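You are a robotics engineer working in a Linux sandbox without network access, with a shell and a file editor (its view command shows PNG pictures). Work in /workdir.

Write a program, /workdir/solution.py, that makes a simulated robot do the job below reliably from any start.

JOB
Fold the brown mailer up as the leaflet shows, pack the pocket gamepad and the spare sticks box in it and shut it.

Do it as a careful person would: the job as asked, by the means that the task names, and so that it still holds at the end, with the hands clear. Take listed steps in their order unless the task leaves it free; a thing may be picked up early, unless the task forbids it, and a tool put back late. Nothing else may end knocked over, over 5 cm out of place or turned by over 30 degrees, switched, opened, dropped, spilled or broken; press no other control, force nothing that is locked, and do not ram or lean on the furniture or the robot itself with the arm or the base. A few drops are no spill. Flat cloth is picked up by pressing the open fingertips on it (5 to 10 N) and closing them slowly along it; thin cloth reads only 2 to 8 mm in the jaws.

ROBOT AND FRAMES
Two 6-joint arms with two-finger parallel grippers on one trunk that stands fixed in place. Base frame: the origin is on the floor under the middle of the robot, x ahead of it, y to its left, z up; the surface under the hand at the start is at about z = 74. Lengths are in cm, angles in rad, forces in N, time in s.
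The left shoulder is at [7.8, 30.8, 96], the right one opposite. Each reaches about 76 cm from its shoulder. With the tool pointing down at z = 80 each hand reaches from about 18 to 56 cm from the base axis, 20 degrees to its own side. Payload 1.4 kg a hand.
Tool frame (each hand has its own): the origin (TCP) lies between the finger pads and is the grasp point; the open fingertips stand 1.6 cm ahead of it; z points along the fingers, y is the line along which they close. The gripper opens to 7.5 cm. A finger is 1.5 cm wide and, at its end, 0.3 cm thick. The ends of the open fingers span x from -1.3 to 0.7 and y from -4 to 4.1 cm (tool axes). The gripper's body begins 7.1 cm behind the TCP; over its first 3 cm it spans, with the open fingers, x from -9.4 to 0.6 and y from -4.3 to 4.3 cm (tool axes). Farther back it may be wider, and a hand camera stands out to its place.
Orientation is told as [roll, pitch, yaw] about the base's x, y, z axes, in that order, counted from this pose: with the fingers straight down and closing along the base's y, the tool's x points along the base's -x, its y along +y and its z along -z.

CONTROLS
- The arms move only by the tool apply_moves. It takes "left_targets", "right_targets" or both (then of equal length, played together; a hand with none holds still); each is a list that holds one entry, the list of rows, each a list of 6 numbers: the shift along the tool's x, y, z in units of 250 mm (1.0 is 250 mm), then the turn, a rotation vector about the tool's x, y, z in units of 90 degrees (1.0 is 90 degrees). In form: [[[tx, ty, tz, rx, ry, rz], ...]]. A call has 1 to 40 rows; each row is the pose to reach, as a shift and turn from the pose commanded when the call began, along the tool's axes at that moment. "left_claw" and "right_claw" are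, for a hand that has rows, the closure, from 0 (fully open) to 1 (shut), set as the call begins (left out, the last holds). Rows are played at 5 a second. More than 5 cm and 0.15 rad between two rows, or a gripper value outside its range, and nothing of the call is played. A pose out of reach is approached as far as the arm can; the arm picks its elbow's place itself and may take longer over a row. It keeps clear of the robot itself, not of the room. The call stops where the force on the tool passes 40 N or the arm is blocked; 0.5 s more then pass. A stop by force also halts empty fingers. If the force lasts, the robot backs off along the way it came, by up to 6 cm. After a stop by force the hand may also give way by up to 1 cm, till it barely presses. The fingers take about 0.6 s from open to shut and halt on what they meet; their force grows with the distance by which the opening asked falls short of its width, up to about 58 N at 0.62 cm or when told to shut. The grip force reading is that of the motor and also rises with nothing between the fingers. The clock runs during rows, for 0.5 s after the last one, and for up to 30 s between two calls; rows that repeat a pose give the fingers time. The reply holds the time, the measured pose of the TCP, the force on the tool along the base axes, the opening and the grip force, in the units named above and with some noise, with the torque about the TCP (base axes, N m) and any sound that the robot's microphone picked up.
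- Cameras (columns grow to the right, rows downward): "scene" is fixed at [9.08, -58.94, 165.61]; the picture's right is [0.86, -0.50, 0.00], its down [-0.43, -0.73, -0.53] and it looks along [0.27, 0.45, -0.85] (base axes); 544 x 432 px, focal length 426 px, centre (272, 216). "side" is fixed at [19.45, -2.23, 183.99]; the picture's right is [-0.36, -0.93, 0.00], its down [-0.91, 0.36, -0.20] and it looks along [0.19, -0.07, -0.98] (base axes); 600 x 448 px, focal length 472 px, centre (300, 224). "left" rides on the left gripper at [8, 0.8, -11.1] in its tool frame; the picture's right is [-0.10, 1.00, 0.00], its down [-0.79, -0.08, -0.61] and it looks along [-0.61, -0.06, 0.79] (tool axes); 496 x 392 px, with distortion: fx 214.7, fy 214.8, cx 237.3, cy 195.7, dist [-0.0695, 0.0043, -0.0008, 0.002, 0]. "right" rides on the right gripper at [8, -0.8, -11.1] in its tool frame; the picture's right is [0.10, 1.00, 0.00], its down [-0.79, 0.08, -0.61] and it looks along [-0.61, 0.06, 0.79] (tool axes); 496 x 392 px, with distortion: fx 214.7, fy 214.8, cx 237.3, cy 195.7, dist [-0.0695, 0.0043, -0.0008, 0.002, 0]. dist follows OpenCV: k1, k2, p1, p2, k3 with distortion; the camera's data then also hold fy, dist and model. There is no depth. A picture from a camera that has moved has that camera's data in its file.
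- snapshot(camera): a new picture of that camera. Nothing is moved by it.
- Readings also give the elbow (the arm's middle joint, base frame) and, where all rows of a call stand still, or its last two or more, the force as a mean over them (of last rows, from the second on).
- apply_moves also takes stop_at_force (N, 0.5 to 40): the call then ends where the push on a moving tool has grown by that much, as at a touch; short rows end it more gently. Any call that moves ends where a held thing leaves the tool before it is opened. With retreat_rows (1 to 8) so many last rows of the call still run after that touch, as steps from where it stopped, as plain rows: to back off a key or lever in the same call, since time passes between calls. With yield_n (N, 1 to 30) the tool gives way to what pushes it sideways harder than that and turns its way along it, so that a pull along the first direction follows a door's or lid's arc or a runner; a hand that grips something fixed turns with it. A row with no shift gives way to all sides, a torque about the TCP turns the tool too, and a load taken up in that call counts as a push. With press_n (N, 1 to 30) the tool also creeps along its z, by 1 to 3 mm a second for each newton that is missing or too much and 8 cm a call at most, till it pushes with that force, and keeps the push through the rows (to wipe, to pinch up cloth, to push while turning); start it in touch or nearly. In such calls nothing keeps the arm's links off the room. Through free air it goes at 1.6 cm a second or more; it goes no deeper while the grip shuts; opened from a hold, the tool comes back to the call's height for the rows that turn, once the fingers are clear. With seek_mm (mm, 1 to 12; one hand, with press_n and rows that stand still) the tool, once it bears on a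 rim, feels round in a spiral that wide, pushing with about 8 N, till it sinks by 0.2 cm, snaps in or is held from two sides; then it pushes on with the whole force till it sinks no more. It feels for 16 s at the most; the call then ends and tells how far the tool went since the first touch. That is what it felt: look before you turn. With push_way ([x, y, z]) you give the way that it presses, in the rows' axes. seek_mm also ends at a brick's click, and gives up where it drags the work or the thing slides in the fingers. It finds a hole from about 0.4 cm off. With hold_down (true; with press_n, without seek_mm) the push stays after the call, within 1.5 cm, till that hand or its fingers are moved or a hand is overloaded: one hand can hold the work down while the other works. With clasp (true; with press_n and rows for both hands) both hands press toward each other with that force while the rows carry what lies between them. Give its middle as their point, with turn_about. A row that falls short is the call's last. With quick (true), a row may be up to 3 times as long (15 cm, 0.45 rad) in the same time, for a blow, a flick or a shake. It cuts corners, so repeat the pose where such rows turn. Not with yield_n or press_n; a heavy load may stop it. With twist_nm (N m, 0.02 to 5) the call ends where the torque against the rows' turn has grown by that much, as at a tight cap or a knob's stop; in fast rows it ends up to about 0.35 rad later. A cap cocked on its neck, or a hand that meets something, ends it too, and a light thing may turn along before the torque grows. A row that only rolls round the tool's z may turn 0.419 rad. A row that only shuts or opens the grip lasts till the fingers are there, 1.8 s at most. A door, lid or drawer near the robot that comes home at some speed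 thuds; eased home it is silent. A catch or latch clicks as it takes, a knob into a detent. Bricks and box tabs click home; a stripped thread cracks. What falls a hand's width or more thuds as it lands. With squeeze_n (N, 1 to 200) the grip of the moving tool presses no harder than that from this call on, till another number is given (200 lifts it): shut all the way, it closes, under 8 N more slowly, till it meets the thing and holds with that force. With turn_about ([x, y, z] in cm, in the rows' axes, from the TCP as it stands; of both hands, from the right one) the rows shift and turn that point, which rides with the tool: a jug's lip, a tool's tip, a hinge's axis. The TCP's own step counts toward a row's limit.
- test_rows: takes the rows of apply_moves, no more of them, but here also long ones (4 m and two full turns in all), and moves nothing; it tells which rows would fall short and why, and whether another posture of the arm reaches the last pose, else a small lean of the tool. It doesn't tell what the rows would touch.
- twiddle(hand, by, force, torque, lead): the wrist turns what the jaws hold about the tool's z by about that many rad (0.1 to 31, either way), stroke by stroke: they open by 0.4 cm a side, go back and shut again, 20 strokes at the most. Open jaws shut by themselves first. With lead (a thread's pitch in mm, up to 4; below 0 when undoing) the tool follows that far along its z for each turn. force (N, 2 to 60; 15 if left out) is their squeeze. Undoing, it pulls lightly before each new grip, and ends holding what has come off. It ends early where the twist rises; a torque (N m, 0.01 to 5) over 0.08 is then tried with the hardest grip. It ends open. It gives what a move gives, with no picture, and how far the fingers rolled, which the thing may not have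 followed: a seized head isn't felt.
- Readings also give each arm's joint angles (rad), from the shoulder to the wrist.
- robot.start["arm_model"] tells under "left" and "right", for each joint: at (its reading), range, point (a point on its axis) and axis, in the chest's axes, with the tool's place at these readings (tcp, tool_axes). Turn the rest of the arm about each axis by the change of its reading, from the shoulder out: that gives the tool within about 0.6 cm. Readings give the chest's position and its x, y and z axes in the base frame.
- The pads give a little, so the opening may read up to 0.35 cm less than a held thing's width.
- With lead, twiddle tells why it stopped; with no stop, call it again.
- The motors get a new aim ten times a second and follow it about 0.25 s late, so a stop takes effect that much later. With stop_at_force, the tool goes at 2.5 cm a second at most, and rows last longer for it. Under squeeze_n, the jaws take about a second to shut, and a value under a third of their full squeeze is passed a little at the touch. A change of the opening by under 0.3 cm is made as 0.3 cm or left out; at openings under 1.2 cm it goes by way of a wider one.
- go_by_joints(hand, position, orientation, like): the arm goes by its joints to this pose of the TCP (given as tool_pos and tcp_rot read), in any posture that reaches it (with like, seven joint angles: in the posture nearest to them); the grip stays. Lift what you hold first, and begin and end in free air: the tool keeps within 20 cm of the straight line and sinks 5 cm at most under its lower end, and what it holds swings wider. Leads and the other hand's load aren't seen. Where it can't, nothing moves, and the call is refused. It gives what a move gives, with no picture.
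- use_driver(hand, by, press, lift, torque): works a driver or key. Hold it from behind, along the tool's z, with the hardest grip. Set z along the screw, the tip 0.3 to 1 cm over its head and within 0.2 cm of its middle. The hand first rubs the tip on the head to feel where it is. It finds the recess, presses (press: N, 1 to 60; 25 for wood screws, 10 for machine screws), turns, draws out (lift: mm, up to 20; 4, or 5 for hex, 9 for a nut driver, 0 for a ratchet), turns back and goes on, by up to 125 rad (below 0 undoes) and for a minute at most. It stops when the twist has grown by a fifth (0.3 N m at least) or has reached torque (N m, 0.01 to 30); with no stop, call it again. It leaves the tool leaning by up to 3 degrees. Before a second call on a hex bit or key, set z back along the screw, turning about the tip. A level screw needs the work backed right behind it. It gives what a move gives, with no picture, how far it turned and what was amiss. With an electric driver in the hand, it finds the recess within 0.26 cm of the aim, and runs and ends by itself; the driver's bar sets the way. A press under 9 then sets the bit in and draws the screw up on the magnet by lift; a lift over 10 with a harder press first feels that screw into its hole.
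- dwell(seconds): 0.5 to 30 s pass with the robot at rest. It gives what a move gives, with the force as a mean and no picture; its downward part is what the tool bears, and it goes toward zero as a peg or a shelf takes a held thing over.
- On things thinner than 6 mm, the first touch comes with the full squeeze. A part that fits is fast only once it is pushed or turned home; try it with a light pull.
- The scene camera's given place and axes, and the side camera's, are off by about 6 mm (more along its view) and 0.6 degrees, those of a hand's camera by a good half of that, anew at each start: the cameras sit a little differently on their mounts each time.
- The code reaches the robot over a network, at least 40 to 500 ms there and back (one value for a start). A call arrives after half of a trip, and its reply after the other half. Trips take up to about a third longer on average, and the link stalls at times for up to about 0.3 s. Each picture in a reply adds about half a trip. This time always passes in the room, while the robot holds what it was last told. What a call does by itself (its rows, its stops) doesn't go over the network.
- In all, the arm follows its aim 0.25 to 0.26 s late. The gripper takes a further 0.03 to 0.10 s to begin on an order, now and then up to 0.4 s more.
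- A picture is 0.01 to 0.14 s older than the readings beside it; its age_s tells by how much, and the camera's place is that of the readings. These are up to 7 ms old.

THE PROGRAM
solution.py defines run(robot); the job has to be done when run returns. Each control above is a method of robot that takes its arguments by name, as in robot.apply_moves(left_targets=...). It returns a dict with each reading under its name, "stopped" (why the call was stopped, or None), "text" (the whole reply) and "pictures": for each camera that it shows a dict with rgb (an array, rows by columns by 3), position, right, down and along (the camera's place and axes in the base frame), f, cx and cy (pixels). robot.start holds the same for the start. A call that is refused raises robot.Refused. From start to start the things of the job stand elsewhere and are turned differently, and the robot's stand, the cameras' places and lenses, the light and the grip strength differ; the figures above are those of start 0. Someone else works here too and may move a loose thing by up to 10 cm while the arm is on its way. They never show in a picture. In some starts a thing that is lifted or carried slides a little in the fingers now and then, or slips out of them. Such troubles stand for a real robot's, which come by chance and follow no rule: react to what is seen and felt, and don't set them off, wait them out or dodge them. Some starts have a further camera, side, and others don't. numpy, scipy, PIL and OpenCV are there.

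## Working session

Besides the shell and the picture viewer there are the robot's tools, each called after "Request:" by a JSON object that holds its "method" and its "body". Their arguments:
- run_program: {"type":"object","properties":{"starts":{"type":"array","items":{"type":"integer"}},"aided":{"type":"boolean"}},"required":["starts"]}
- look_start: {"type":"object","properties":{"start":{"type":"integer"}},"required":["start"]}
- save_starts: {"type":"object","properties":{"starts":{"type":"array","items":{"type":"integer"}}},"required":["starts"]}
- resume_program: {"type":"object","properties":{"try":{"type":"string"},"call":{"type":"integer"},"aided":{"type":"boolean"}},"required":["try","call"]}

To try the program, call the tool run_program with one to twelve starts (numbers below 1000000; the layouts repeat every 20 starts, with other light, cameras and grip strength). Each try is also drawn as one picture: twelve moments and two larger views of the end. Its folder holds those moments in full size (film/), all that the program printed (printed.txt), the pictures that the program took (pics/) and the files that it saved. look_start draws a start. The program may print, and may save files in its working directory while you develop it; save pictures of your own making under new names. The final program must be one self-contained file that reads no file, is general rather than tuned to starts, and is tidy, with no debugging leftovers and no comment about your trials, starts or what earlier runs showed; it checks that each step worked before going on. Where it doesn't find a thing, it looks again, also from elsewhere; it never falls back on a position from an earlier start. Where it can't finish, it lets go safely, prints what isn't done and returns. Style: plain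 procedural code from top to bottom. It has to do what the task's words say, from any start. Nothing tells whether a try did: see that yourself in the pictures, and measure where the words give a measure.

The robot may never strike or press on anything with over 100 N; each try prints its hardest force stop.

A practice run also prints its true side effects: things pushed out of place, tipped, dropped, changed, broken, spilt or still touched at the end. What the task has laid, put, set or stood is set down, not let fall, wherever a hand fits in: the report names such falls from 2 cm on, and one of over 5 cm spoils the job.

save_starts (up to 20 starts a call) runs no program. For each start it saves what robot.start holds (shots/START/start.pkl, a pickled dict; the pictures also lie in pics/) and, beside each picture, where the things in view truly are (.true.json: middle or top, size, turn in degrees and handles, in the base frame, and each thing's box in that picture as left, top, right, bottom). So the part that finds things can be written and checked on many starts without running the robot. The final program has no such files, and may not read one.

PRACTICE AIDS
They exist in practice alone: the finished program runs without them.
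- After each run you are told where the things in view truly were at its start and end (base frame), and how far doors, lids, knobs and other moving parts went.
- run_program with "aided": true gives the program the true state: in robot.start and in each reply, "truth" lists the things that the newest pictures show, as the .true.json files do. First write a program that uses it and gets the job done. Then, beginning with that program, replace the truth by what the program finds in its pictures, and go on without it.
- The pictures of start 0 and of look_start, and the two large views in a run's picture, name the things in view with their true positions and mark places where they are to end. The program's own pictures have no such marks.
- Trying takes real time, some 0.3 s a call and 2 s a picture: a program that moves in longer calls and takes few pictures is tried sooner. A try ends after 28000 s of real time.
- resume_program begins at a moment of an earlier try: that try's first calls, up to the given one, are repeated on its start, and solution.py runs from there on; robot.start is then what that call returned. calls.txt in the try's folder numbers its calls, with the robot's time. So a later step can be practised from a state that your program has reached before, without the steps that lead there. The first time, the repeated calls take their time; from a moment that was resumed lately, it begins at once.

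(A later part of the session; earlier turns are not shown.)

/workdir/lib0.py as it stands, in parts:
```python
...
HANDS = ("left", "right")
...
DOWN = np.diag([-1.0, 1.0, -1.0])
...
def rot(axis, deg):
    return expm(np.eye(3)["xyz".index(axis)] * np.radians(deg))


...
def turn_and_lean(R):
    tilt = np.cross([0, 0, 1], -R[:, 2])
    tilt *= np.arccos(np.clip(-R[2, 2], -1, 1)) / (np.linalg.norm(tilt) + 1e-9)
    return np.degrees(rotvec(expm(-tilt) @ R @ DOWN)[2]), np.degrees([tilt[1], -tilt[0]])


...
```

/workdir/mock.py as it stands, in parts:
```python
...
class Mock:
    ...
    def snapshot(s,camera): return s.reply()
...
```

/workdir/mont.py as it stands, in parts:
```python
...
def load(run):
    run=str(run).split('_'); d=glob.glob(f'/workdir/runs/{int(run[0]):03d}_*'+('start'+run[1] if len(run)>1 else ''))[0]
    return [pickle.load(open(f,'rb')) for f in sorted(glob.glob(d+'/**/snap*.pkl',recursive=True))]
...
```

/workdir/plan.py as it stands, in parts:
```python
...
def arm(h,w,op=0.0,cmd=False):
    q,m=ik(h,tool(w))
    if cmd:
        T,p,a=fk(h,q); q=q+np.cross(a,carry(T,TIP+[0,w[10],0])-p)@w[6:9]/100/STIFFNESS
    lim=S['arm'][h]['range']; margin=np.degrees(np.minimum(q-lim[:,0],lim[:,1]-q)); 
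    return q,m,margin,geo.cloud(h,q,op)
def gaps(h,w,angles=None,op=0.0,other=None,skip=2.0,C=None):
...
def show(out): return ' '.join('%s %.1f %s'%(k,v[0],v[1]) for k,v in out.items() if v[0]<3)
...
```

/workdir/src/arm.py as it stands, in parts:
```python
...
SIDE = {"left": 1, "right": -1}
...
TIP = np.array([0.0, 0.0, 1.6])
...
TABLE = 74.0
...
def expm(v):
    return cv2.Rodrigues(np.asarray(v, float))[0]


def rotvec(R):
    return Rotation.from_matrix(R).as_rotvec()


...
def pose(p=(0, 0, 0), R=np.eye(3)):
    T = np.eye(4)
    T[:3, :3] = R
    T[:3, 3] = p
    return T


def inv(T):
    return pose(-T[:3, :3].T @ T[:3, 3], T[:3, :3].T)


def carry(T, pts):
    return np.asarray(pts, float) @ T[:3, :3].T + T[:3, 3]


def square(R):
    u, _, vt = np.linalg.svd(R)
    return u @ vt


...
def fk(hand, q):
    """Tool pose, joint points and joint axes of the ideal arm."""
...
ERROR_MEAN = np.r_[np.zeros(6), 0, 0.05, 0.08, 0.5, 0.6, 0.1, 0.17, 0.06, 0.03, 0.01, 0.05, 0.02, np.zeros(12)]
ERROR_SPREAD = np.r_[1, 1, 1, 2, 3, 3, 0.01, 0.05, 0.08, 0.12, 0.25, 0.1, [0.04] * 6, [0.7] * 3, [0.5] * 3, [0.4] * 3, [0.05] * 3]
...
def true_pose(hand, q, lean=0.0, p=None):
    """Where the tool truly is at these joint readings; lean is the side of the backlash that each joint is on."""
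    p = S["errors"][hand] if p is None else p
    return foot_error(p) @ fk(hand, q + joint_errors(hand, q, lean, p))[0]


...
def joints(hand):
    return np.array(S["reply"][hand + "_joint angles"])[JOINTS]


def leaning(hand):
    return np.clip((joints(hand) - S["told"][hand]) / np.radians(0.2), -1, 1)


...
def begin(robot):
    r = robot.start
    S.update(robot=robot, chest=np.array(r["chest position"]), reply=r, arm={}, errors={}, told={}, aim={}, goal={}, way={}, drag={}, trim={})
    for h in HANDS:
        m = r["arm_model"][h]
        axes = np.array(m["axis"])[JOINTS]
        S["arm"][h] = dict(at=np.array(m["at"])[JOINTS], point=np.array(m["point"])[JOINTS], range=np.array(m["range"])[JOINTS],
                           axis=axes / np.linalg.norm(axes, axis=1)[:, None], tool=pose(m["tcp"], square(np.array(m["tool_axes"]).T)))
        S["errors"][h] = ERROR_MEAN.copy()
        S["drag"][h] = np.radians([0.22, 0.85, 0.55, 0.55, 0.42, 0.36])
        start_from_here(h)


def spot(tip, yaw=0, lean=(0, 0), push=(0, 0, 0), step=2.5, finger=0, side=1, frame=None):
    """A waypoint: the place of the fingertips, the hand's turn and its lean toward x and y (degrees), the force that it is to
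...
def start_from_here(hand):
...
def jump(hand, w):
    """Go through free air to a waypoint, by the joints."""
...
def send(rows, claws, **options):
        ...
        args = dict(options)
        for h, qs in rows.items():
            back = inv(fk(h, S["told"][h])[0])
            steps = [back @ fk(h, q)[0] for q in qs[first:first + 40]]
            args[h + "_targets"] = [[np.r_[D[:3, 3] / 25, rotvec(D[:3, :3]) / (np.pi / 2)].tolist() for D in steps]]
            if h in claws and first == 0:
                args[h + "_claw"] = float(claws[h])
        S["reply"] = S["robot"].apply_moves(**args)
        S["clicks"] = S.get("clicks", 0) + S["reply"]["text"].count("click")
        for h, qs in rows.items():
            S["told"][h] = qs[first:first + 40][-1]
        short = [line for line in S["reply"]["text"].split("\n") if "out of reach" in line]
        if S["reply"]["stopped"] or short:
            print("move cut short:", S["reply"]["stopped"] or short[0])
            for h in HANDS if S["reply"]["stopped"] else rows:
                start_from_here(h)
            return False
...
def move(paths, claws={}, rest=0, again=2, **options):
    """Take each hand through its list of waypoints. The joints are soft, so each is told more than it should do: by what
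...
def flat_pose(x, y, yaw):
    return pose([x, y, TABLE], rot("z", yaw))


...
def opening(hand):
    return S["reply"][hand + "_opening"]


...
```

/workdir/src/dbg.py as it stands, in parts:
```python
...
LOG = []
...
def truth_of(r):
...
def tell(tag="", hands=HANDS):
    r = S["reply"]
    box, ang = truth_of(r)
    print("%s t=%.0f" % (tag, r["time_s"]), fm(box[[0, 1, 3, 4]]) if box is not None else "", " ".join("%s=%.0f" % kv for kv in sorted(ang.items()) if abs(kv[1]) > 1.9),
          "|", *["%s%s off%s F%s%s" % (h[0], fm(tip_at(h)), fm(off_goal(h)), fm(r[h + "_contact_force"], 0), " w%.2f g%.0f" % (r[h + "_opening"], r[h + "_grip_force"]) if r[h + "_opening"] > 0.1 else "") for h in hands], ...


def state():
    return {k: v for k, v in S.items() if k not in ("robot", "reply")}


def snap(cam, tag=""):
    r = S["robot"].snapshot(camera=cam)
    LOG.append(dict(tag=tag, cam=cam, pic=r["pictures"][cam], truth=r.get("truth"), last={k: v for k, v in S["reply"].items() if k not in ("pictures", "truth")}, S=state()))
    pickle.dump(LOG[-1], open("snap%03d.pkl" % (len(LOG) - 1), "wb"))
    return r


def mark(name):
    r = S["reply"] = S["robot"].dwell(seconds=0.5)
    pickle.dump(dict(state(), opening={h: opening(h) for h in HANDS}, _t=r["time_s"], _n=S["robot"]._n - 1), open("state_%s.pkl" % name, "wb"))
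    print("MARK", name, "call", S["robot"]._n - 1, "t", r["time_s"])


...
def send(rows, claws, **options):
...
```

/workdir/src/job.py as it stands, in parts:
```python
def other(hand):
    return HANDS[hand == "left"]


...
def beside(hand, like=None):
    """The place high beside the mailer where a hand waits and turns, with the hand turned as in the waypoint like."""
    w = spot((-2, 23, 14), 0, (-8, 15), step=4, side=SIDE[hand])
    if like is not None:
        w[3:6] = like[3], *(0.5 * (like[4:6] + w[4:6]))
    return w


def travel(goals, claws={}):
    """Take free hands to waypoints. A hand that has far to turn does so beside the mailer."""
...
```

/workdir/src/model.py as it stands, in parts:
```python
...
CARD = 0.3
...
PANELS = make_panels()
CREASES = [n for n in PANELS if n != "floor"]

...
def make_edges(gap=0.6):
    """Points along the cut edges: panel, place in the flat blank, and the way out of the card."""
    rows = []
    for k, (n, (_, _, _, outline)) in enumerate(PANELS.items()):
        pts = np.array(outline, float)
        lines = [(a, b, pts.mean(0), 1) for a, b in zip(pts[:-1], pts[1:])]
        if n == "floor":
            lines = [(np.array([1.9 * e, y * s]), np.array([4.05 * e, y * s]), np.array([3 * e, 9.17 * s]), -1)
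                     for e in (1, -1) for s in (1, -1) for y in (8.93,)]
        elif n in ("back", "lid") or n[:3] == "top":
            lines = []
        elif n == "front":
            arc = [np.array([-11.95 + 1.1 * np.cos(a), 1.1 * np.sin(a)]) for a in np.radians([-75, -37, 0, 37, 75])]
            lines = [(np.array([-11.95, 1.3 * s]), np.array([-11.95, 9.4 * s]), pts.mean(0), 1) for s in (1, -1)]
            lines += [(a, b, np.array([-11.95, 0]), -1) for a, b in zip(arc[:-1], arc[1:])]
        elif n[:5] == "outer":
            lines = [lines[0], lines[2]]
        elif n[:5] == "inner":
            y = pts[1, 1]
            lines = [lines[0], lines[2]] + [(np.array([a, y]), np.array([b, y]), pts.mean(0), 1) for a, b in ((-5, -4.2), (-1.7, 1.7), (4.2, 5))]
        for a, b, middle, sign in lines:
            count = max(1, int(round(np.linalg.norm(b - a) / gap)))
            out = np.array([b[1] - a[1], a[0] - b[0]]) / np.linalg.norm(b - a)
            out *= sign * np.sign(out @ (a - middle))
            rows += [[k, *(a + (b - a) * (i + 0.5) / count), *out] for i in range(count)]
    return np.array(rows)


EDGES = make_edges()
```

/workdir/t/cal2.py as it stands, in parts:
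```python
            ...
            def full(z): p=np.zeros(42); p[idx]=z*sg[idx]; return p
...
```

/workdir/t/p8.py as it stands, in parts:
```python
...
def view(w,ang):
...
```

View /workdir/t/a.png

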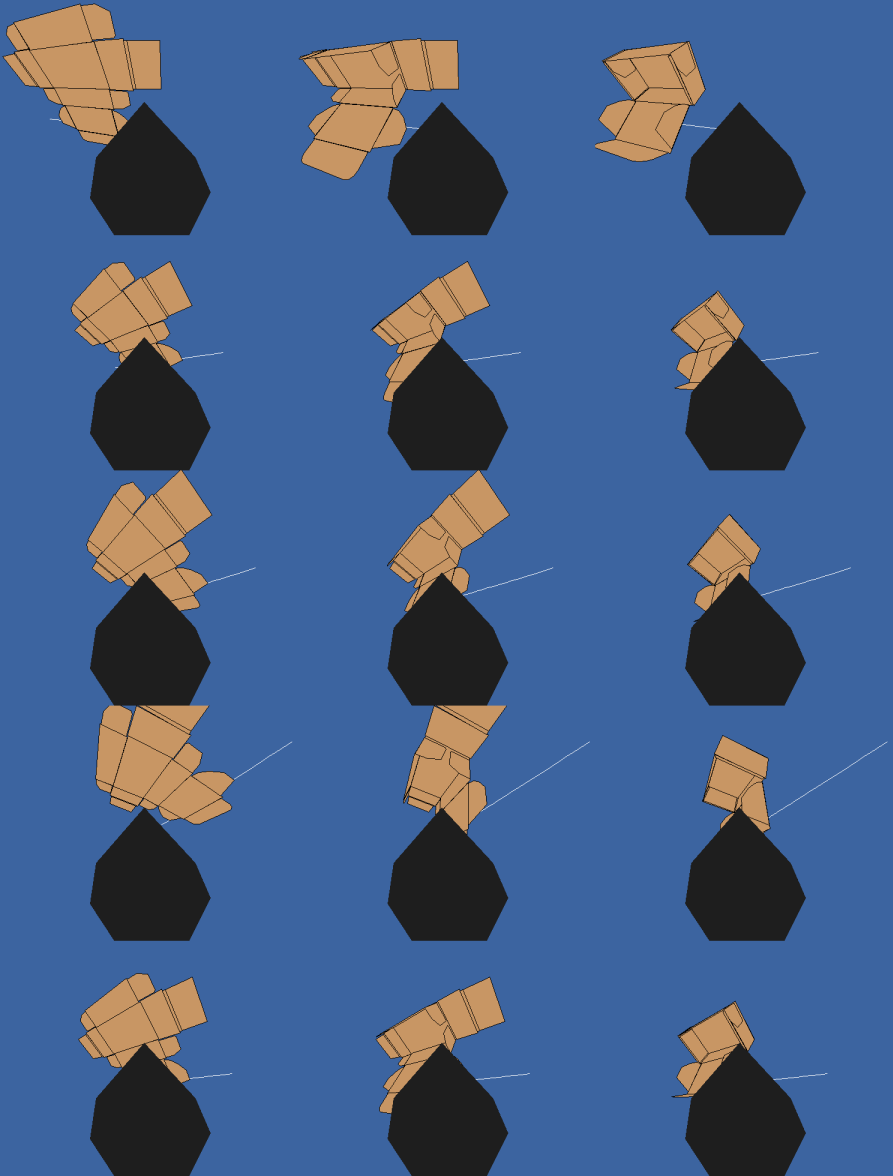

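```bash
cd /workdir && df -h . | tail -1; du -sh runs; ls runs/057_start12 runs/057_start12/pics | head -40; cat lib0.py | head -3; cat > t/p9.py <<'E'
import sys; sys.path.insert(0,'/workdir')
from plan import *
for p, yaw, pitch, roll in [((2, 6, 12), 0, 0, 0), ((0, 6, 8), -80, -25, 0), ((3, 12, 7), -30, 15, -25), ((-3, 0, 8), -50, 5, 25), ((10, 3, 7), -20, -30, -20), ((-4, 12, 6), 20, 0, -30)]:
    print(p,*turn_and_lean(rot('z',yaw)@rot('y',pitch)@rot('x',roll)@DOWN))
E
python3 t/p9.py
```

```text
/dev/vda        252G  2.0G   80G   3% /
483M	runs
runs/057_start12:
calls.txt
film
film.png
pics
printed.txt
snap000.pkl
snap001.pkl
snap002.pkl
solution.py
state_packed.pkl
state_sticks.pkl
state_tuck.pkl
state_wings.pkl

runs/057_start12/pics:
295_scene.json
295_scene.png
310_scene.json
310_scene.png
376_scene.json
376_scene.png
import numpy as np
import cv2
from scipy.spatial.transform import Rotation
(2, 6, 12) 0.0 [-0. -0.]
(0, 6, 8) -80.0 [-4.3 24.6]
(3, 12, 7) -26.656404792179703 [24.8 14.9]
(-3, 0, 8) -51.10914267032436 [-16.2 -19.7]
(10, 3, 7) -25.41004668443193 [-19.8  29.5]
(-4, 12, 6) 20.000000000000007 [-10.3  28.2]
```

```bash
cd /workdir && cat > t/col.py <<'E'
import sys; sys.path.insert(0,'/workdir')
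import pickle,json,cv2,numpy as np,glob
from lib0 import *
np.set_printoptions(precision=2,suppress=True,linewidth=200)
for i in range(20):
    r=pickle.load(open(f'/workdir/shots/{i}/start.pkl','rb'))
    for h in HANDS:
        im=cv2.GaussianBlur(r['pictures'][h]['rgb'].astype(np.float32),(0,0),1)+8
        f=np.log(im[...,0]/im[...,2]); g=np.log(im[...,1]**2/im[...,0]/im[...,2])/2; v=im.max(-1)
        blue=(f<-0.1)&(v>50)
        if blue.mean()<0.05: continue
        fm=np.median(f[blue]); gm=np.median(g[blue])
        card=(f>fm+0.75)&(f<fm+1.3)&(v>90); card[200:]=0
        dark=v[360:,220:280]
        print(i,h[0],'mat %.2f f %.2f..%.2f..%.2f g %.2f v %.0f'%(blue.mean(),*np.percentile(f[blue],[5,50,95]),gm,np.median(v[blue])), 'card n %d df %s dg %s v %.0f'%(card.sum(),np.percentile(f[card],[10,50,90])-fm,np.percentile(g[card],[10,50,90])-gm,np.median(v[card])) if card.sum()>3000 else '', 'dark %.0f'%np.median(dark))
E
python3 t/col.py
```

```text
0 l mat 0.11 f -0.51..-0.48..-0.14 g 0.01 v 170 card n 9105 df [0.85 0.9  0.92] dg [0.02 0.03 0.04] v 195 dark 48
0 r mat 0.19 f -0.53..-0.49..-0.12 g 0.00 v 142 card n 9344 df [0.9  0.93 0.94] dg [0.03 0.04 0.05] v 164 dark 31
1 l mat 0.10 f -0.37..-0.34..-0.24 g 0.01 v 149 card n 5350 df [0.89 0.91 0.93] dg [0.03 0.03 0.04] v 191 dark 44
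1 r mat 0.13 f -0.51..-0.46..-0.25 g 0.02 v 161 card n 9922 df [0.9  0.93 0.94] dg [0.04 0.05 0.05] v 177 dark 38
2 l mat 0.19 f -0.44..-0.41..-0.27 g 0.00 v 144 card n 38278 df [0.9  0.92 0.94] dg [0.03 0.05 0.05] v 187 dark 44
2 r mat 0.22 f -0.45..-0.41..-0.26 g 0.01 v 165 card n 44703 df [0.91 0.94 0.95] dg [0.03 0.05 0.05] v 183 dark 44
3 l mat 0.20 f -0.42..-0.39..-0.27 g 0.00 v 145 card n 34697 df [0.87 0.9  0.93] dg [0.03 0.04 0.05] v 200 dark 38
3 r mat 0.13 f -0.40..-0.36..-0.23 g 0.01 v 170 card n 5809 df [0.86 0.91 0.92] dg [0.03 0.04 0.04] v 213 dark 34
4 l mat 0.20 f -0.56..-0.51..-0.18 g 0.01 v 153 card n 22005 df [0.89 0.92 0.95] dg [0.03 0.04 0.04] v 172 dark 35
4 r mat 0.18 f -0.57..-0.52..-0.13 g -0.00 v 151 card n 5352 df [0.88 0.93 0.95] dg [0.03 0.04 0.05] v 166 dark 30
5 l mat 0.09 f -0.40..-0.36..-0.22 g 0.02 v 158 card n 10939 df [0.76 0.91 0.93] dg [0.02 0.04 0.04] v 202 dark 43
5 r mat 0.11 f -0.37..-0.33..-0.20 g 0.01 v 145 card n 11154 df [0.9  0.93 0.94] dg [0.04 0.05 0.05] v 180 dark 36
6 l mat 0.09 f -0.39..-0.36..-0.21 g 0.02 v 153 card n 9424 df [0.79 0.92 0.94] dg [0.03 0.04 0.05] v 195 dark 38
6 r mat 0.14 f -0.43..-0.38..-0.26 g 0.02 v 126 card n 4931 df [0.88 0.94 0.96] dg [0.04 0.05 0.06] v 157 dark 29
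7 l mat 0.20 f -0.46..-0.42..-0.28 g 0.04 v 127 card n 40791 df [0.91 0.93 0.95] dg [0.04 0.05 0.06] v 172 dark 40
7 r mat 0.22 f -0.39..-0.34..-0.25 g -0.00 v 133 card n 45635 df [0.93 0.96 0.98] dg [0.03 0.05 0.05] v 158 dark 38
8 l mat 0.12 f -0.46..-0.43..-0.26 g 0.03 v 181 card n 7556 df [0.87 0.9  0.92] dg [0.02 0.03 0.03] v 216 dark 47
8 r mat 0.13 f -0.53..-0.48..-0.16 g 0.04 v 168 card n 13406 df [0.89 0.92 0.94] dg [0.03 0.04 0.05] v 189 dark 37
9 l mat 0.21 f -0.37..-0.33..-0.24 g 0.02 v 167 card n 41416 df [0.88 0.91 0.93] dg [0.04 0.04 0.05] v 226 dark 57
9 r mat 0.14 f -0.38..-0.34..-0.24 g 0.04 v 171 card n 7535 df [0.88 0.9  0.92] dg [0.03 0.04 0.04] v 217 dark 39
10 l mat 0.08 f -0.48..-0.43..-0.21 g 0.01 v 158 card n 11669 df [0.76 0.89 0.91] dg [0.02 0.03 0.04] v 196 dark 55
10 r mat 0.19 f -0.49..-0.44..-0.30 g -0.01 v 159 card n 4537 df [0.88 0.92 0.94] dg [0.03 0.04 0.04] v 189 dark 47
11 l mat 0.11 f -0.39..-0.35..-0.25 g 0.00 v 188 card n 5766 df [0.78 0.86 0.87] dg [0.02 0.04 0.04] v 233 dark 46
11 r mat 0.17 f -0.42..-0.37..-0.26 g -0.00 v 229 card n 5835 df [0.77 0.81 0.86] dg [0.04 0.07 0.09] v 262 dark 55
12 l mat 0.18 f -0.47..-0.42..-0.27 g 0.01 v 147 card n 40356 df [0.9  0.93 0.95] dg [0.04 0.05 0.06] v 189 dark 55
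12 r mat 0.20 f -0.45..-0.40..-0.27 g -0.01 v 141 card n 45286 df [0.93 0.95 0.97] dg [0.04 0.05 0.06] v 167 dark 40
13 l mat 0.06 f -0.34..-0.30..-0.18 g 0.01 v 173 card n 5459 df [0.83 0.87 0.89] dg [0.03 0.04 0.04] v 227 dark 43
13 r mat 0.10 f -0.34..-0.31..-0.18 g -0.00 v 184 card n 8848 df [0.87 0.89 0.91] dg [0.03 0.04 0.04] v 233 dark 44
14 l mat 0.10 f -0.45..-0.41..-0.22 g 0.02 v 198 card n 6348 df [0.78 0.88 0.89] dg [0.02 0.03 0.03] v 234 dark 52
14 r mat 0.17 f -0.43..-0.39..-0.27 g 0.04 v 162 card n 8854 df [0.88 0.91 0.92] dg [0.03 0.03 0.04] v 202 dark 37
15 l mat 0.20 f -0.49..-0.44..-0.28 g 0.01 v 128 card n 43526 df [0.91 0.94 0.97] dg [0.03 0.05 0.05] v 166 dark 41
15 r mat 0.20 f -0.47..-0.42..-0.28 g 0.01 v 155 card n 40254 df [0.92 0.95 0.97] dg [0.04 0.05 0.05] v 163 dark 51
16 l mat 0.06 f -0.38..-0.34..-0.18 g 0.02 v 198 card n 6056 df [0.83 0.86 0.88] dg [0.03 0.04 0.05] v 248 dark 50
16 r mat 0.10 f -0.36..-0.32..-0.19 g 0.02 v 183 card n 5220 df [0.87 0.9  0.91] dg [0.03 0.04 0.04] v 245 dark 57
17 l mat 0.18 f -0.49..-0.44..-0.27 g 0.03 v 153 card n 40268 df [0.88 0.91 0.93] dg [0.03 0.04 0.05] v 215 dark 47
17 r mat 0.17 f -0.51..-0.46..-0.29 g 0.02 v 159 card n 5602 df [0.88 0.93 0.95] dg [0.04 0.05 0.05] v 189 dark 55
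18 l mat 0.15 f -0.47..-0.43..-0.30 g -0.01 v 150 card n 6875 df [0.75 0.91 0.94] dg [0.02 0.04 0.05] v 172 dark 39
18 r mat 0.27 f -0.51..-0.47..-0.32 g -0.00 v 138 card n 42498 df [0.93 0.96 0.98] dg [0.03 0.04 0.05] v 146 dark 41
19 l mat 0.09 f -0.42..-0.38..-0.22 g 0.01 v 157 card n 6399 df [0.79 0.92 0.94] dg [0.03 0.04 0.05] v 193 dark 40
19 r mat 0.13 f -0.45..-0.39..-0.24 g 0.01 v 129 card n 7470 df [0.9  0.94 0.95] dg [0.03 0.05 0.05] v 165 dark 36
```

```bash
cd /workdir && mkdir -p old && cp -r src old/src_v1 && cat > src/see.py <<'E'


# Pictures are redrawn as those of an ideal camera with this focal length, centre and size.
FOCAL, CENTRE, SIZE = 215.0, np.array([280.0, 215.0]), (560, 430)
# Views from above cover this part of the table, in cells of half a centimetre.
GRID = np.stack(np.meshgrid(np.arange(8, 80, 0.5), np.arange(-60, 60, 0.5), indexing="ij"), -1)


def project(pts):
    return FOCAL * pts[..., :2] / np.maximum(pts[..., 2:], 0.5) + CENTRE


def sample(image, uv):
    uv = uv.astype(np.float32)
    return cv2.remap(image, uv[..., 0], uv[..., 1], cv2.INTER_LINEAR)


def ramp(x, low, high):
    return np.clip((x - low) / (high - low), 0, 1)


def view_of(hand, pic, q, lean):
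    """Straighten a hand camera's picture and tell its colours apart. warm is 0 on the blue mat and 1 on the brown card."""
    x, y = np.moveaxis((np.stack(np.meshgrid(*map(np.arange, SIZE)), -1) - CENTRE) / FOCAL, -1, 0)
    k1, k2, p1, p2, k3 = pic.get("dist", np.zeros(5))
    r2 = x * x + y * y
    gain = 1 + r2 * (k1 + r2 * (k2 + r2 * k3))
    u = pic["f"] * (x * gain + 2 * p1 * x * y + p2 * (r2 + 2 * x * x)) + pic["cx"] - 0.5
    v = pic.get("fy", pic["f"]) * (y * gain + p1 * (r2 + 2 * y * y) + 2 * p2 * x * y) + pic["cy"] - 0.5
    rgb = cv2.remap(pic["rgb"], u.astype(np.float32), v.astype(np.float32), cv2.INTER_CUBIC, borderMode=cv2.BORDER_REPLICATE)
    inside = (u > 0) & (v > 0) & (u < pic["rgb"].shape[1] - 1) & (v < pic["rgb"].shape[0] - 1)
    r, g, b = cv2.split(cv2.GaussianBlur(rgb.astype(np.float32), (0, 0), 0.7) + 8)
    warm, green = np.log(r / b), np.log(g * g / (r * b)) / 2
    blue = (warm < -0.2) & (g > 60) & inside
    if blue.sum() > 2000:
        S["tint"][hand] = [np.median(layer[blue]) for layer in (warm, green, g)]
    tint = S["tint"][hand]
    S["mount"].setdefault(hand, inv(fk(hand, q)[0]) @ pose(pic["position"], square(np.array([pic["right"], pic["down"], pic["along"]]).T)))
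    return dict(hand=hand, q=q, lean=lean, rgb=rgb, red=r, inside=inside.astype(np.float32), warm=(warm - tint[0]) / 0.92,
                green=green - tint[1], bright=g / tint[2])


def photo(hand):
    return view_of(hand, S["robot"].snapshot(camera=hand)["pictures"][hand], joints(hand), leaning(hand))


def eye(view):
    """Where the camera truly was."""
    return true_pose(view["hand"], view["q"], view["lean"]) @ S["mount"][view["hand"]]


def cardlike(view):
    return ramp(view["warm"], 0.68, 0.82) * ramp(view["warm"], 1.5, 1.3) * ramp(abs(view["green"] - 0.05), 0.16, 0.1) * view["inside"]


def matlike(view):
    return ramp(view["warm"], 0.35, 0.2) * view["inside"]


def from_above(view, layer, height):
    """A picture's layer, laid on the level plane at this height."""
    return sample(layer.astype(np.float32), project(carry(inv(eye(view)), np.dstack([GRID, np.full(GRID.shape[:2], TABLE + height)]))))


def footprint(outlines, place, grow=0.0, origin=GRID[0, 0], shape=GRID.shape[:2]):
    """The cells that these outlines cover when they lie at (x, y, yaw), widened by grow."""
    mask = np.zeros(shape, np.uint8)
    for outline in outlines:
        cells = 2 * (np.array(outline) @ rot("z", place[2])[:2, :2].T + place[:2] - origin)
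        cv2.fillPoly(mask, [np.int32(np.round(16 * cells[:, ::-1]))], 1, shift=4)
    return cv2.distanceTransform(1 - mask, cv2.DIST_L2, 3) <= 2 * grow


def best_match(evidence, outlines, yaws, rim):
    """Where from above these outlines are best filled with evidence and have none on a rim round them; and how well, up to 1."""
    n = int(2 * (np.linalg.norm(np.vstack(outlines), axis=1).max() + rim)) + 1
    padded = cv2.copyMakeBorder(evidence.astype(np.float32), n, n, n, n, cv2.BORDER_CONSTANT, value=0)
    found = []
    for yaw in yaws:
        inner, outer = [footprint(outlines, np.array([0, 0, yaw]), grow, np.full(2, -n / 2), (2 * n + 1,) * 2) for grow in (0, rim)]
        _, score, _, (j, i) = cv2.minMaxLoc(cv2.matchTemplate(padded, np.float32(2.0 * inner - outer), cv2.TM_CCORR))
        found.append((score / outer.sum(), *GRID[i, j], yaw))
    return np.array(max(found)[1:]), max(found)[0]


def flat_fit(view, seen, reaches=(35, 30, 25, 18, 12, 8, 5, 3, 2, 2, 2)):
    """Draw the flat blank's pose in the camera's frame onto its edges in the picture. Also tells how many edge points agree."""
    warm = ramp(view["warm"], 0.6, 0.85) * ramp(view["red"], 53, 83) * cv2.erode(view["inside"], np.ones((9, 9)))
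    blue = ramp(view["warm"], 0.35, 0.12)
    P = np.c_[EDGES[:, :2], np.full(len(EDGES), CARD)]
    N = np.c_[EDGES[:, 2:], np.zeros(len(EDGES))]
    rows = np.arange(len(EDGES))
    for reach in reaches:
        Q = carry(seen, P)
        uv = project(Q)
        t = project(carry(seen, P + 0.1 * np.cross(N, [0, 0, 1]))) - uv
        n = np.c_[t[:, 1], -t[:, 0]] / (np.linalg.norm(t, axis=1)[:, None] + 1e-9)
        n *= np.sign(np.sum(n * (project(carry(seen, P + 0.1 * N)) - uv), 1))[:, None]
        d = np.arange(-reach - 4, reach + 4.01, 0.5)
        line = uv[:, None] + d[None, :, None] * n[:, None]
        r, w, b = [sample(np.float32(layer), line) for layer in (view["red"], warm, blue)]
        g = (r[:, 7:-9] - r[:, 9:-7]) / (r[:, 4:-12] + 12) * w[:, 3:-13]
        if reach > 4:
            g = g * np.maximum(b[:, 16:], b[:, 12:-4])
        d = d[8:-8]
        k = np.clip(np.argmax(g * np.exp(-0.5 * (d / reach) ** 2), 1), 1, len(d) - 2)
        before, peak, after = g[rows, k - 1], g[rows, k], g[rows, k + 1]
        off = d[k] + 0.25 * np.clip((before - after) / np.minimum(before - 2 * peak + after, -1e-6), -2, 2)
        ok = (peak > 0.06) & (Q[:, 2] > 3)
        J = np.stack([np.sum((project(Q + 1e-3 * dq) - uv) * n, 1) / 1e-3 for dq in [*np.eye(3), *(np.cross(a, Q) for a in np.eye(3))]], 1)
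        x = np.zeros(6)
        for _ in range(6):
            weight = ok / (1 + ((off - J @ x) / max(0.5, reach / 4)) ** 2)
            x = np.linalg.solve(J.T @ (weight[:, None] * J) + np.diag([1, 1, 1, 100, 100, 100]) * reach ** 2 / 4, J.T @ (weight * off))
        seen = pose(x[:3], expm(x[3:])) @ seen
    return seen, np.sum(ok & (np.abs(off - J @ x) < 1))


def tip_pixel(gray, guess):
    x0, y0 = np.int32(guess) - 16
    g = cv2.resize(np.float32(gray[y0:y0 + 36, x0:x0 + 32]), None, fx=6, fy=6, interpolation=cv2.INTER_CUBIC)
    dark, bright = np.percentile(g, 3), np.median(g[:24])
    _, labels, stats, _ = cv2.connectedComponentsWithStats(np.uint8(g < (dark + bright) / 2))
    ys, xs = np.nonzero(labels == 1 + np.argmax(stats[1:, 4]))
    return np.array([x0 + (xs[ys <= ys.min() + 6].mean() + 0.5) / 6, y0 + ys.min() / 6]) - 0.5


def camera_mount(hand, views):
    """The camera's pose on the tool, from where the open fingertips show in its pictures."""
    M = S["mount"][hand]
    gray = np.max([v["rgb"].max(-1) for v in views if v["hand"] == hand], 0)
    A, b = np.zeros((3, 3)), np.zeros(3)
    for tip in ([0.58, 3.93, 1.6], [0.58, -3.93, 1.6]):
        d = M[:3, :3] @ np.r_[(tip_pixel(gray, project(carry(inv(M), tip))) - CENTRE) / FOCAL, 1]
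        across = np.eye(3) - np.outer(d, d) / (d @ d)
        A, b = A + across, b + across @ tip
    return pose(np.linalg.solve(A, b), M[:3, :3])


def fit_arms(views, box):
    """Fit both arms' errors and the blank's place to what the hand cameras saw of the flat blank. Gives each view's misfit."""
    mounts = {h: camera_mount(h, views) for h in HANDS}
    n = len(ERROR_MEAN)

    def unpack(z):
        errors = {h: ERROR_MEAN + ERROR_SPREAD * z[k * n:k * n + n] for k, h in enumerate(HANDS)}
        return errors, {h: mounts[h] @ pose(p[27:30], expm(np.radians(p[24:27]))) for h, p in errors.items()}, box + z[-3:]

    def misfit(z):
        errors, mount, place = unpack(z)
        out = []
        for v in views:
            h = v["hand"]
            D = inv(true_pose(h, v["q"], v["lean"], errors[h])) @ flat_pose(*place) @ inv(v["seen"]) @ inv(mount[h])
            out.append(np.r_[(carry(D, TIP) - TIP) / 0.06, np.degrees(rotvec(D[:3, :3])) / 0.13] * v["weight"])
        return np.concatenate(out)

    z = np.zeros(2 * n + 3)
    prior = np.diag(np.r_[np.ones(2 * n), [0.01] * 3])
    for _ in range(3):
        e = misfit(z)
        J = np.stack([(misfit(z + 0.01 * d) - e) / 0.01 for d in np.eye(len(z))], 1)
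        z = z - np.linalg.solve(J.T @ J + prior, J.T @ e + prior @ z)
    S["errors"], S["mount"], S["box"] = unpack(z)
    for h in HANDS:
        start_from_here(h)
    return np.sqrt(np.mean(misfit(z).reshape(-1, 6) ** 2, 1))
E
python3 - <<'E'
import re
s=open('/workdir/src/model.py').read()
s=s.replace('''    """Points along the cut edges: panel, place in the flat blank, and the way out of the card."""''','''    """Points along the flat blank's cut edges, each with the way out of the card there."""''')
s=s.replace("for k, (n, (_, _, _, outline)) in enumerate(PANELS.items()):","for n, (_, _, _, outline) in PANELS.items():").replace("rows += [[k, *(a","rows += [[*(a")
s=s.replace('''CREASES = [n''','''BLANK = [p[3] for p in PANELS.values()]
CREASES = [n''')
open('/workdir/src/model.py','w').write(s)
s=open('/workdir/src/arm.py').read()
s=s.replace("drag={}, trim={})","drag={},\n             trim={}, mount={}, tint={h: (-0.42, 0.01, 115.0) for h in HANDS}, angles={}, clicks=0)")
s=s.replace('S["clicks"] = S.get("clicks", 0) + S["reply"]["text"].count("click")','S["clicks"] += S["reply"]["text"].count("click")')
open('/workdir/src/arm.py','w').write(s)
s=open('/workdir/src/dbg.py').read()
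s+='''

_view_of = view_of
TAG = [""]


def view_of(hand, pic, q, lean):
    f, who = sys._getframe(2), []
    while f is not None and len(who) < 4:
        who.append(f.f_code.co_name); f = f.f_back
    LOG.append(0)
    pickle.dump(dict(tag=TAG[0], who=who, cam=hand, pic=pic, q=q, lean=lean, truth=S["reply"].get("truth"), seen=SEEN[0], t=S["reply"]["time_s"], opening={h: opening(h) for h in HANDS},
                     S={k: v for k, v in state().items() if k not in ("views",)}), open("snap%03d.pkl" % (len(LOG) - 1), "wb"))
    return _view_of(hand, pic, q, lean)


SEEN = [None]
THINGS = {}


def photo(hand):
    r = S["robot"].snapshot(camera=hand)
    SEEN[0] = r.get("truth")
    note_truth(r)
    return view_of(hand, r["pictures"][hand], joints(hand), leaning(hand))


def note_truth(r):
    for t in r.get("truth") or []:
        if t["name"] in ("pocket gamepad", "spare sticks box"):
            new = np.array([*t["centre"][:2], t["yaw"]])
            old = THINGS.get(t["name"], new)
            if np.linalg.norm((new - old)[:2]) > 0.5:
                print("   THING", t["name"], fm(old), "->", fm(new), "z %.1f tilt %.0f" % (t["centre"][2], t["tilt"]))
            THINGS[t["name"]] = new
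'''
open('/workdir/src/dbg.py','w').write(s)
E
cat > mk.sh <<'E'
#!/bin/bash
cd /workdir; cat src/arm.py src/model.py src/see.py src/dbg.py src/saved.py src/job.py "$@" > solution.py; python3 -m py_compile solution.py; cat src/arm.py src/model.py src/see.py > lib1.py; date
E
cat > src/e30.py <<'E'


def find_blank(views):
    evidence = sum(from_above(v, cardlike(v) - matlike(v), CARD) for v in views)
    return best_match(np.clip(evidence, -1, 1), BLANK, range(-76, 77, 4), 3)


def run(robot):
    begin(robot)
    note_truth(robot.start)
    for h in sorted(HANDS, key=lambda h: SIDE[h] * S["goal"][h][1]):
        jump(h, spot((30, 17, 21), side=SIDE[h], frame=(0, 0, 0)))
    send({h: [S["told"][h]] for h in HANDS}, {})
    TAG[0] = "survey"
    views = [photo(h) for h in HANDS]
    box, score = find_blank(views)
    b = truth_of(S["reply"])[0]
    print("found", box, score, "truth", b)
    S["box"] = box = b[[0, 1, 3]]
    frame = np.clip(box, [30, -5, -12], [36, 8, 12])
    TAG[0] = "cal"
    for h in HANDS:
        jump(other(h), spot((0, 30, 17), side=-SIDE[h], frame=frame))
        for tip, yaw, lean in [((2, 6, 12), 0, (0, 0)), ((-3, 0, 8), -50, (-16, -20)), ((0, 6, 8), -80, (-4, 25)), ((10, 3, 7), -25, (-20, 30)),
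                               ((3, 12, 7), -27, (25, 15)), ((-2, 12, 6), 20, (-10, 28)), ((2, 0, 9), 70, (0, 5))]:
            jump(h, spot(tip, yaw, lean, side=SIDE[h], frame=frame))
            send({h: [S["told"][h]]}, {})
            views.append(photo(h))
    for h in HANDS[::-1]:
        jump(h, beside(h))
    send({h: [S["told"][h]] for h in HANDS}, {})
    TAG[0] = "beside"
    views += [photo(h) for h in HANDS]
    for v in views:
        v["seen"], v["count"] = flat_fit(v, inv(eye(v)) @ flat_pose(*box))
        v["weight"] = 1.0 if 1 < views.index(v) < 16 else 0.5
    print([int(v["count"]) for v in views])
    print(fit_arms([v for v in views if v["count"] > 80], box))
    print("box", S["box"], truth_of(S["reply"])[0])
    print({h: S["errors"][h][[0, 1, 2, 3, 4, 5, 18, 19, 20, 21, 22, 23]] for h in HANDS})
    mark("cal")
    for h, name in (("left", "pocket gamepad"), ("right", "spare sticks box")):
        place = THINGS[name]
        yaw = SIDE[h] * ((SIDE[h] * place[2] + 115) % 180 - 115)
        at = lambda z, step=2.5: spot((0, 0, z), step=step, frame=(place[0], place[1], yaw))
        TAG[0] = name
        try:
            travel({h: at(12)}, {h: 0})
            photo(h); tell("hover", [h])
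            move({h: [at(4.5)]})
            photo(h); tell("low", [h])
            move({h: [at(12)]})
        except GiveUp as e:
            print("GIVEUP", e)
    snap("scene")
E
python3 - <<'E'
s=open('/workdir/src/job.py').read()
s=s.replace('''    w = spot((-2, 23, 14), 0, (-8, 15), step=4, side=SIDE[hand])
''','''    w = spot((-2, 23, 15), 0, (-8, 17), step=4, side=SIDE[hand], frame=np.clip(S["box"], [34, -8, -10], [40, 8, 10]))
''')
open('/workdir/src/job.py','w').write(s)
E
./mk.sh src/e30.py; cat > t/v1.py <<'E'
import sys; sys.path.insert(0,'/workdir')
import pickle,json,time
import solution as P
from solution import *
for i in (2,7,12,15):
    class R: start=pickle.load(open(f'/workdir/shots/{i}/start.pkl','rb'))
    begin(R); t=time.time()
    views=[P._view_of(h,R.start['pictures'][h],joints(h),0) for h in HANDS]; t1=time.time()
    box,sc=find_blank(views); t2=time.time()
    tr=[t for t in json.load(open(f'/workdir/shots/{i}/pics/000_side.true.json'))['things'] if t['name']=='brown mailer']
    print(i,box,sc,tr and (tr[0]['centre'],tr[0]['yaw']+90),[flat_fit(v,inv(eye(v))@flat_pose(*box))[1] for v in views],t1-t,t2-t1,time.time()-t2)
    print(camera_mount('left',views)[:3,3])
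E
python3 t/v1.py; cat > t/p10.py <<'E'
import sys; sys.path.insert(0,'/workdir')
from plan import *
import itertools
for tip, yaw, lean in [((2, 6, 12), 0, (0, 0)), ((-3, 0, 8), -50, (-16, -20)), ((0, 6, 8), -80, (-4, 25)), ((10, 3, 7), -25, (-20, 30)),
                               ((3, 12, 7), -27, (25, 15)), ((-2, 12, 6), 20, (-10, 28)), ((2, 0, 9), 70, (0, 5)), ((0,30,17),0,(0,0)),((-2,23,15),0,(-8,17))]:
  worst={}
  for fr in itertools.product((30,36),(-8,8),(-12,12)):
    S['box']=np.array(fr,float)
    A=arm('right',spot((0,30,17),side=-1),7.5)[3]
    o,_,q=gaps('left',spot(tip,yaw,lean),None,7.5,A)
    for k,v in o.items():
        if v[0]<worst.get(k,(9,))[0]: worst[k]=(v[0],v[1]+str(fr))
  print(tip,show(worst))
E
python3 t/p10.py
```

```text
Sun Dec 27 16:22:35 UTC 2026
2 [ 26.  10. -12.] 0.8103567600860965 ([27.3, 9.7, 74.1], -13.0) [np.int64(256), np.int64(273)] 0.040511131286621094 0.11051416397094727 0.05009031295776367
[  8.58   1.4  -12.34]
7 [24.   5.5 -8. ] 0.6616046348314607 ([24.5, 4.5, 74.1], -7.0) [np.int64(182), np.int64(197)] 0.05376768112182617 0.09792351722717285 0.04589986801147461
[  7.69   0.8  -10.53]
12 [32.   0.5  4. ] 0.687273176528074 ([32.8, -0.5, 74.1], 3.0) [np.int64(292), np.int64(237)] 0.03498530387878418 0.08779239654541016 0.04252052307128906
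[  7.64  -0.   -11.46]
15 [28.5 -2.5 32. ] 0.6930134008806614 ([28.4, -1.4, 74.1], 32.0) [np.int64(241), np.int64(216)] 0.03202486038208008 0.08868837356567383 0.042548418045043945
[  7.01   0.26 -10.31]
(2, 6, 12) reach 0.9 J3(36, -8, -12)
(-3, 0, 8) reach -0.7 J3(36, -8, 12)
(0, 6, 8) 
(10, 3, 7) 
(3, 12, 7) reach 0.0 J3(36, -8, -12)
(-2, 12, 6) 
(2, 0, 9) reach 0.0 J5(30, -8, 12)
(0, 30, 17) 
(-2, 23, 15) 
```

```bash
cd /workdir && sed -i 's/frame = np.clip(box, \[30, -5, -12\], \[36, 8, 12\])/frame = np.clip(box, [30, -5, -8], [34, 5, 8])/' src/e30.py && sed -i 's/((-3, 0, 8), -50, (-16, -20))/((-3, 2, 8), -50, (-16, -18))/' src/e30.py t/p10.py && sed -i 's/(30,36),(-8,8),(-12,12)/(30,34),(-5,5),(-8,8)/' t/p10.py && python3 t/p10.py && ./mk.sh src/e30.py
```

```text
(2, 6, 12) 
(-3, 2, 8) reach 1.4 J3(34, -5, 8)
(0, 6, 8) 
(10, 3, 7) 
(3, 12, 7) reach 0.0 J3(34, -5, -8)
(-2, 12, 6) 
(2, 0, 9) reach 0.0 J5(30, -5, 8)
(0, 30, 17) 
(-2, 23, 15) 
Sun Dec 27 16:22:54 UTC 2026
```

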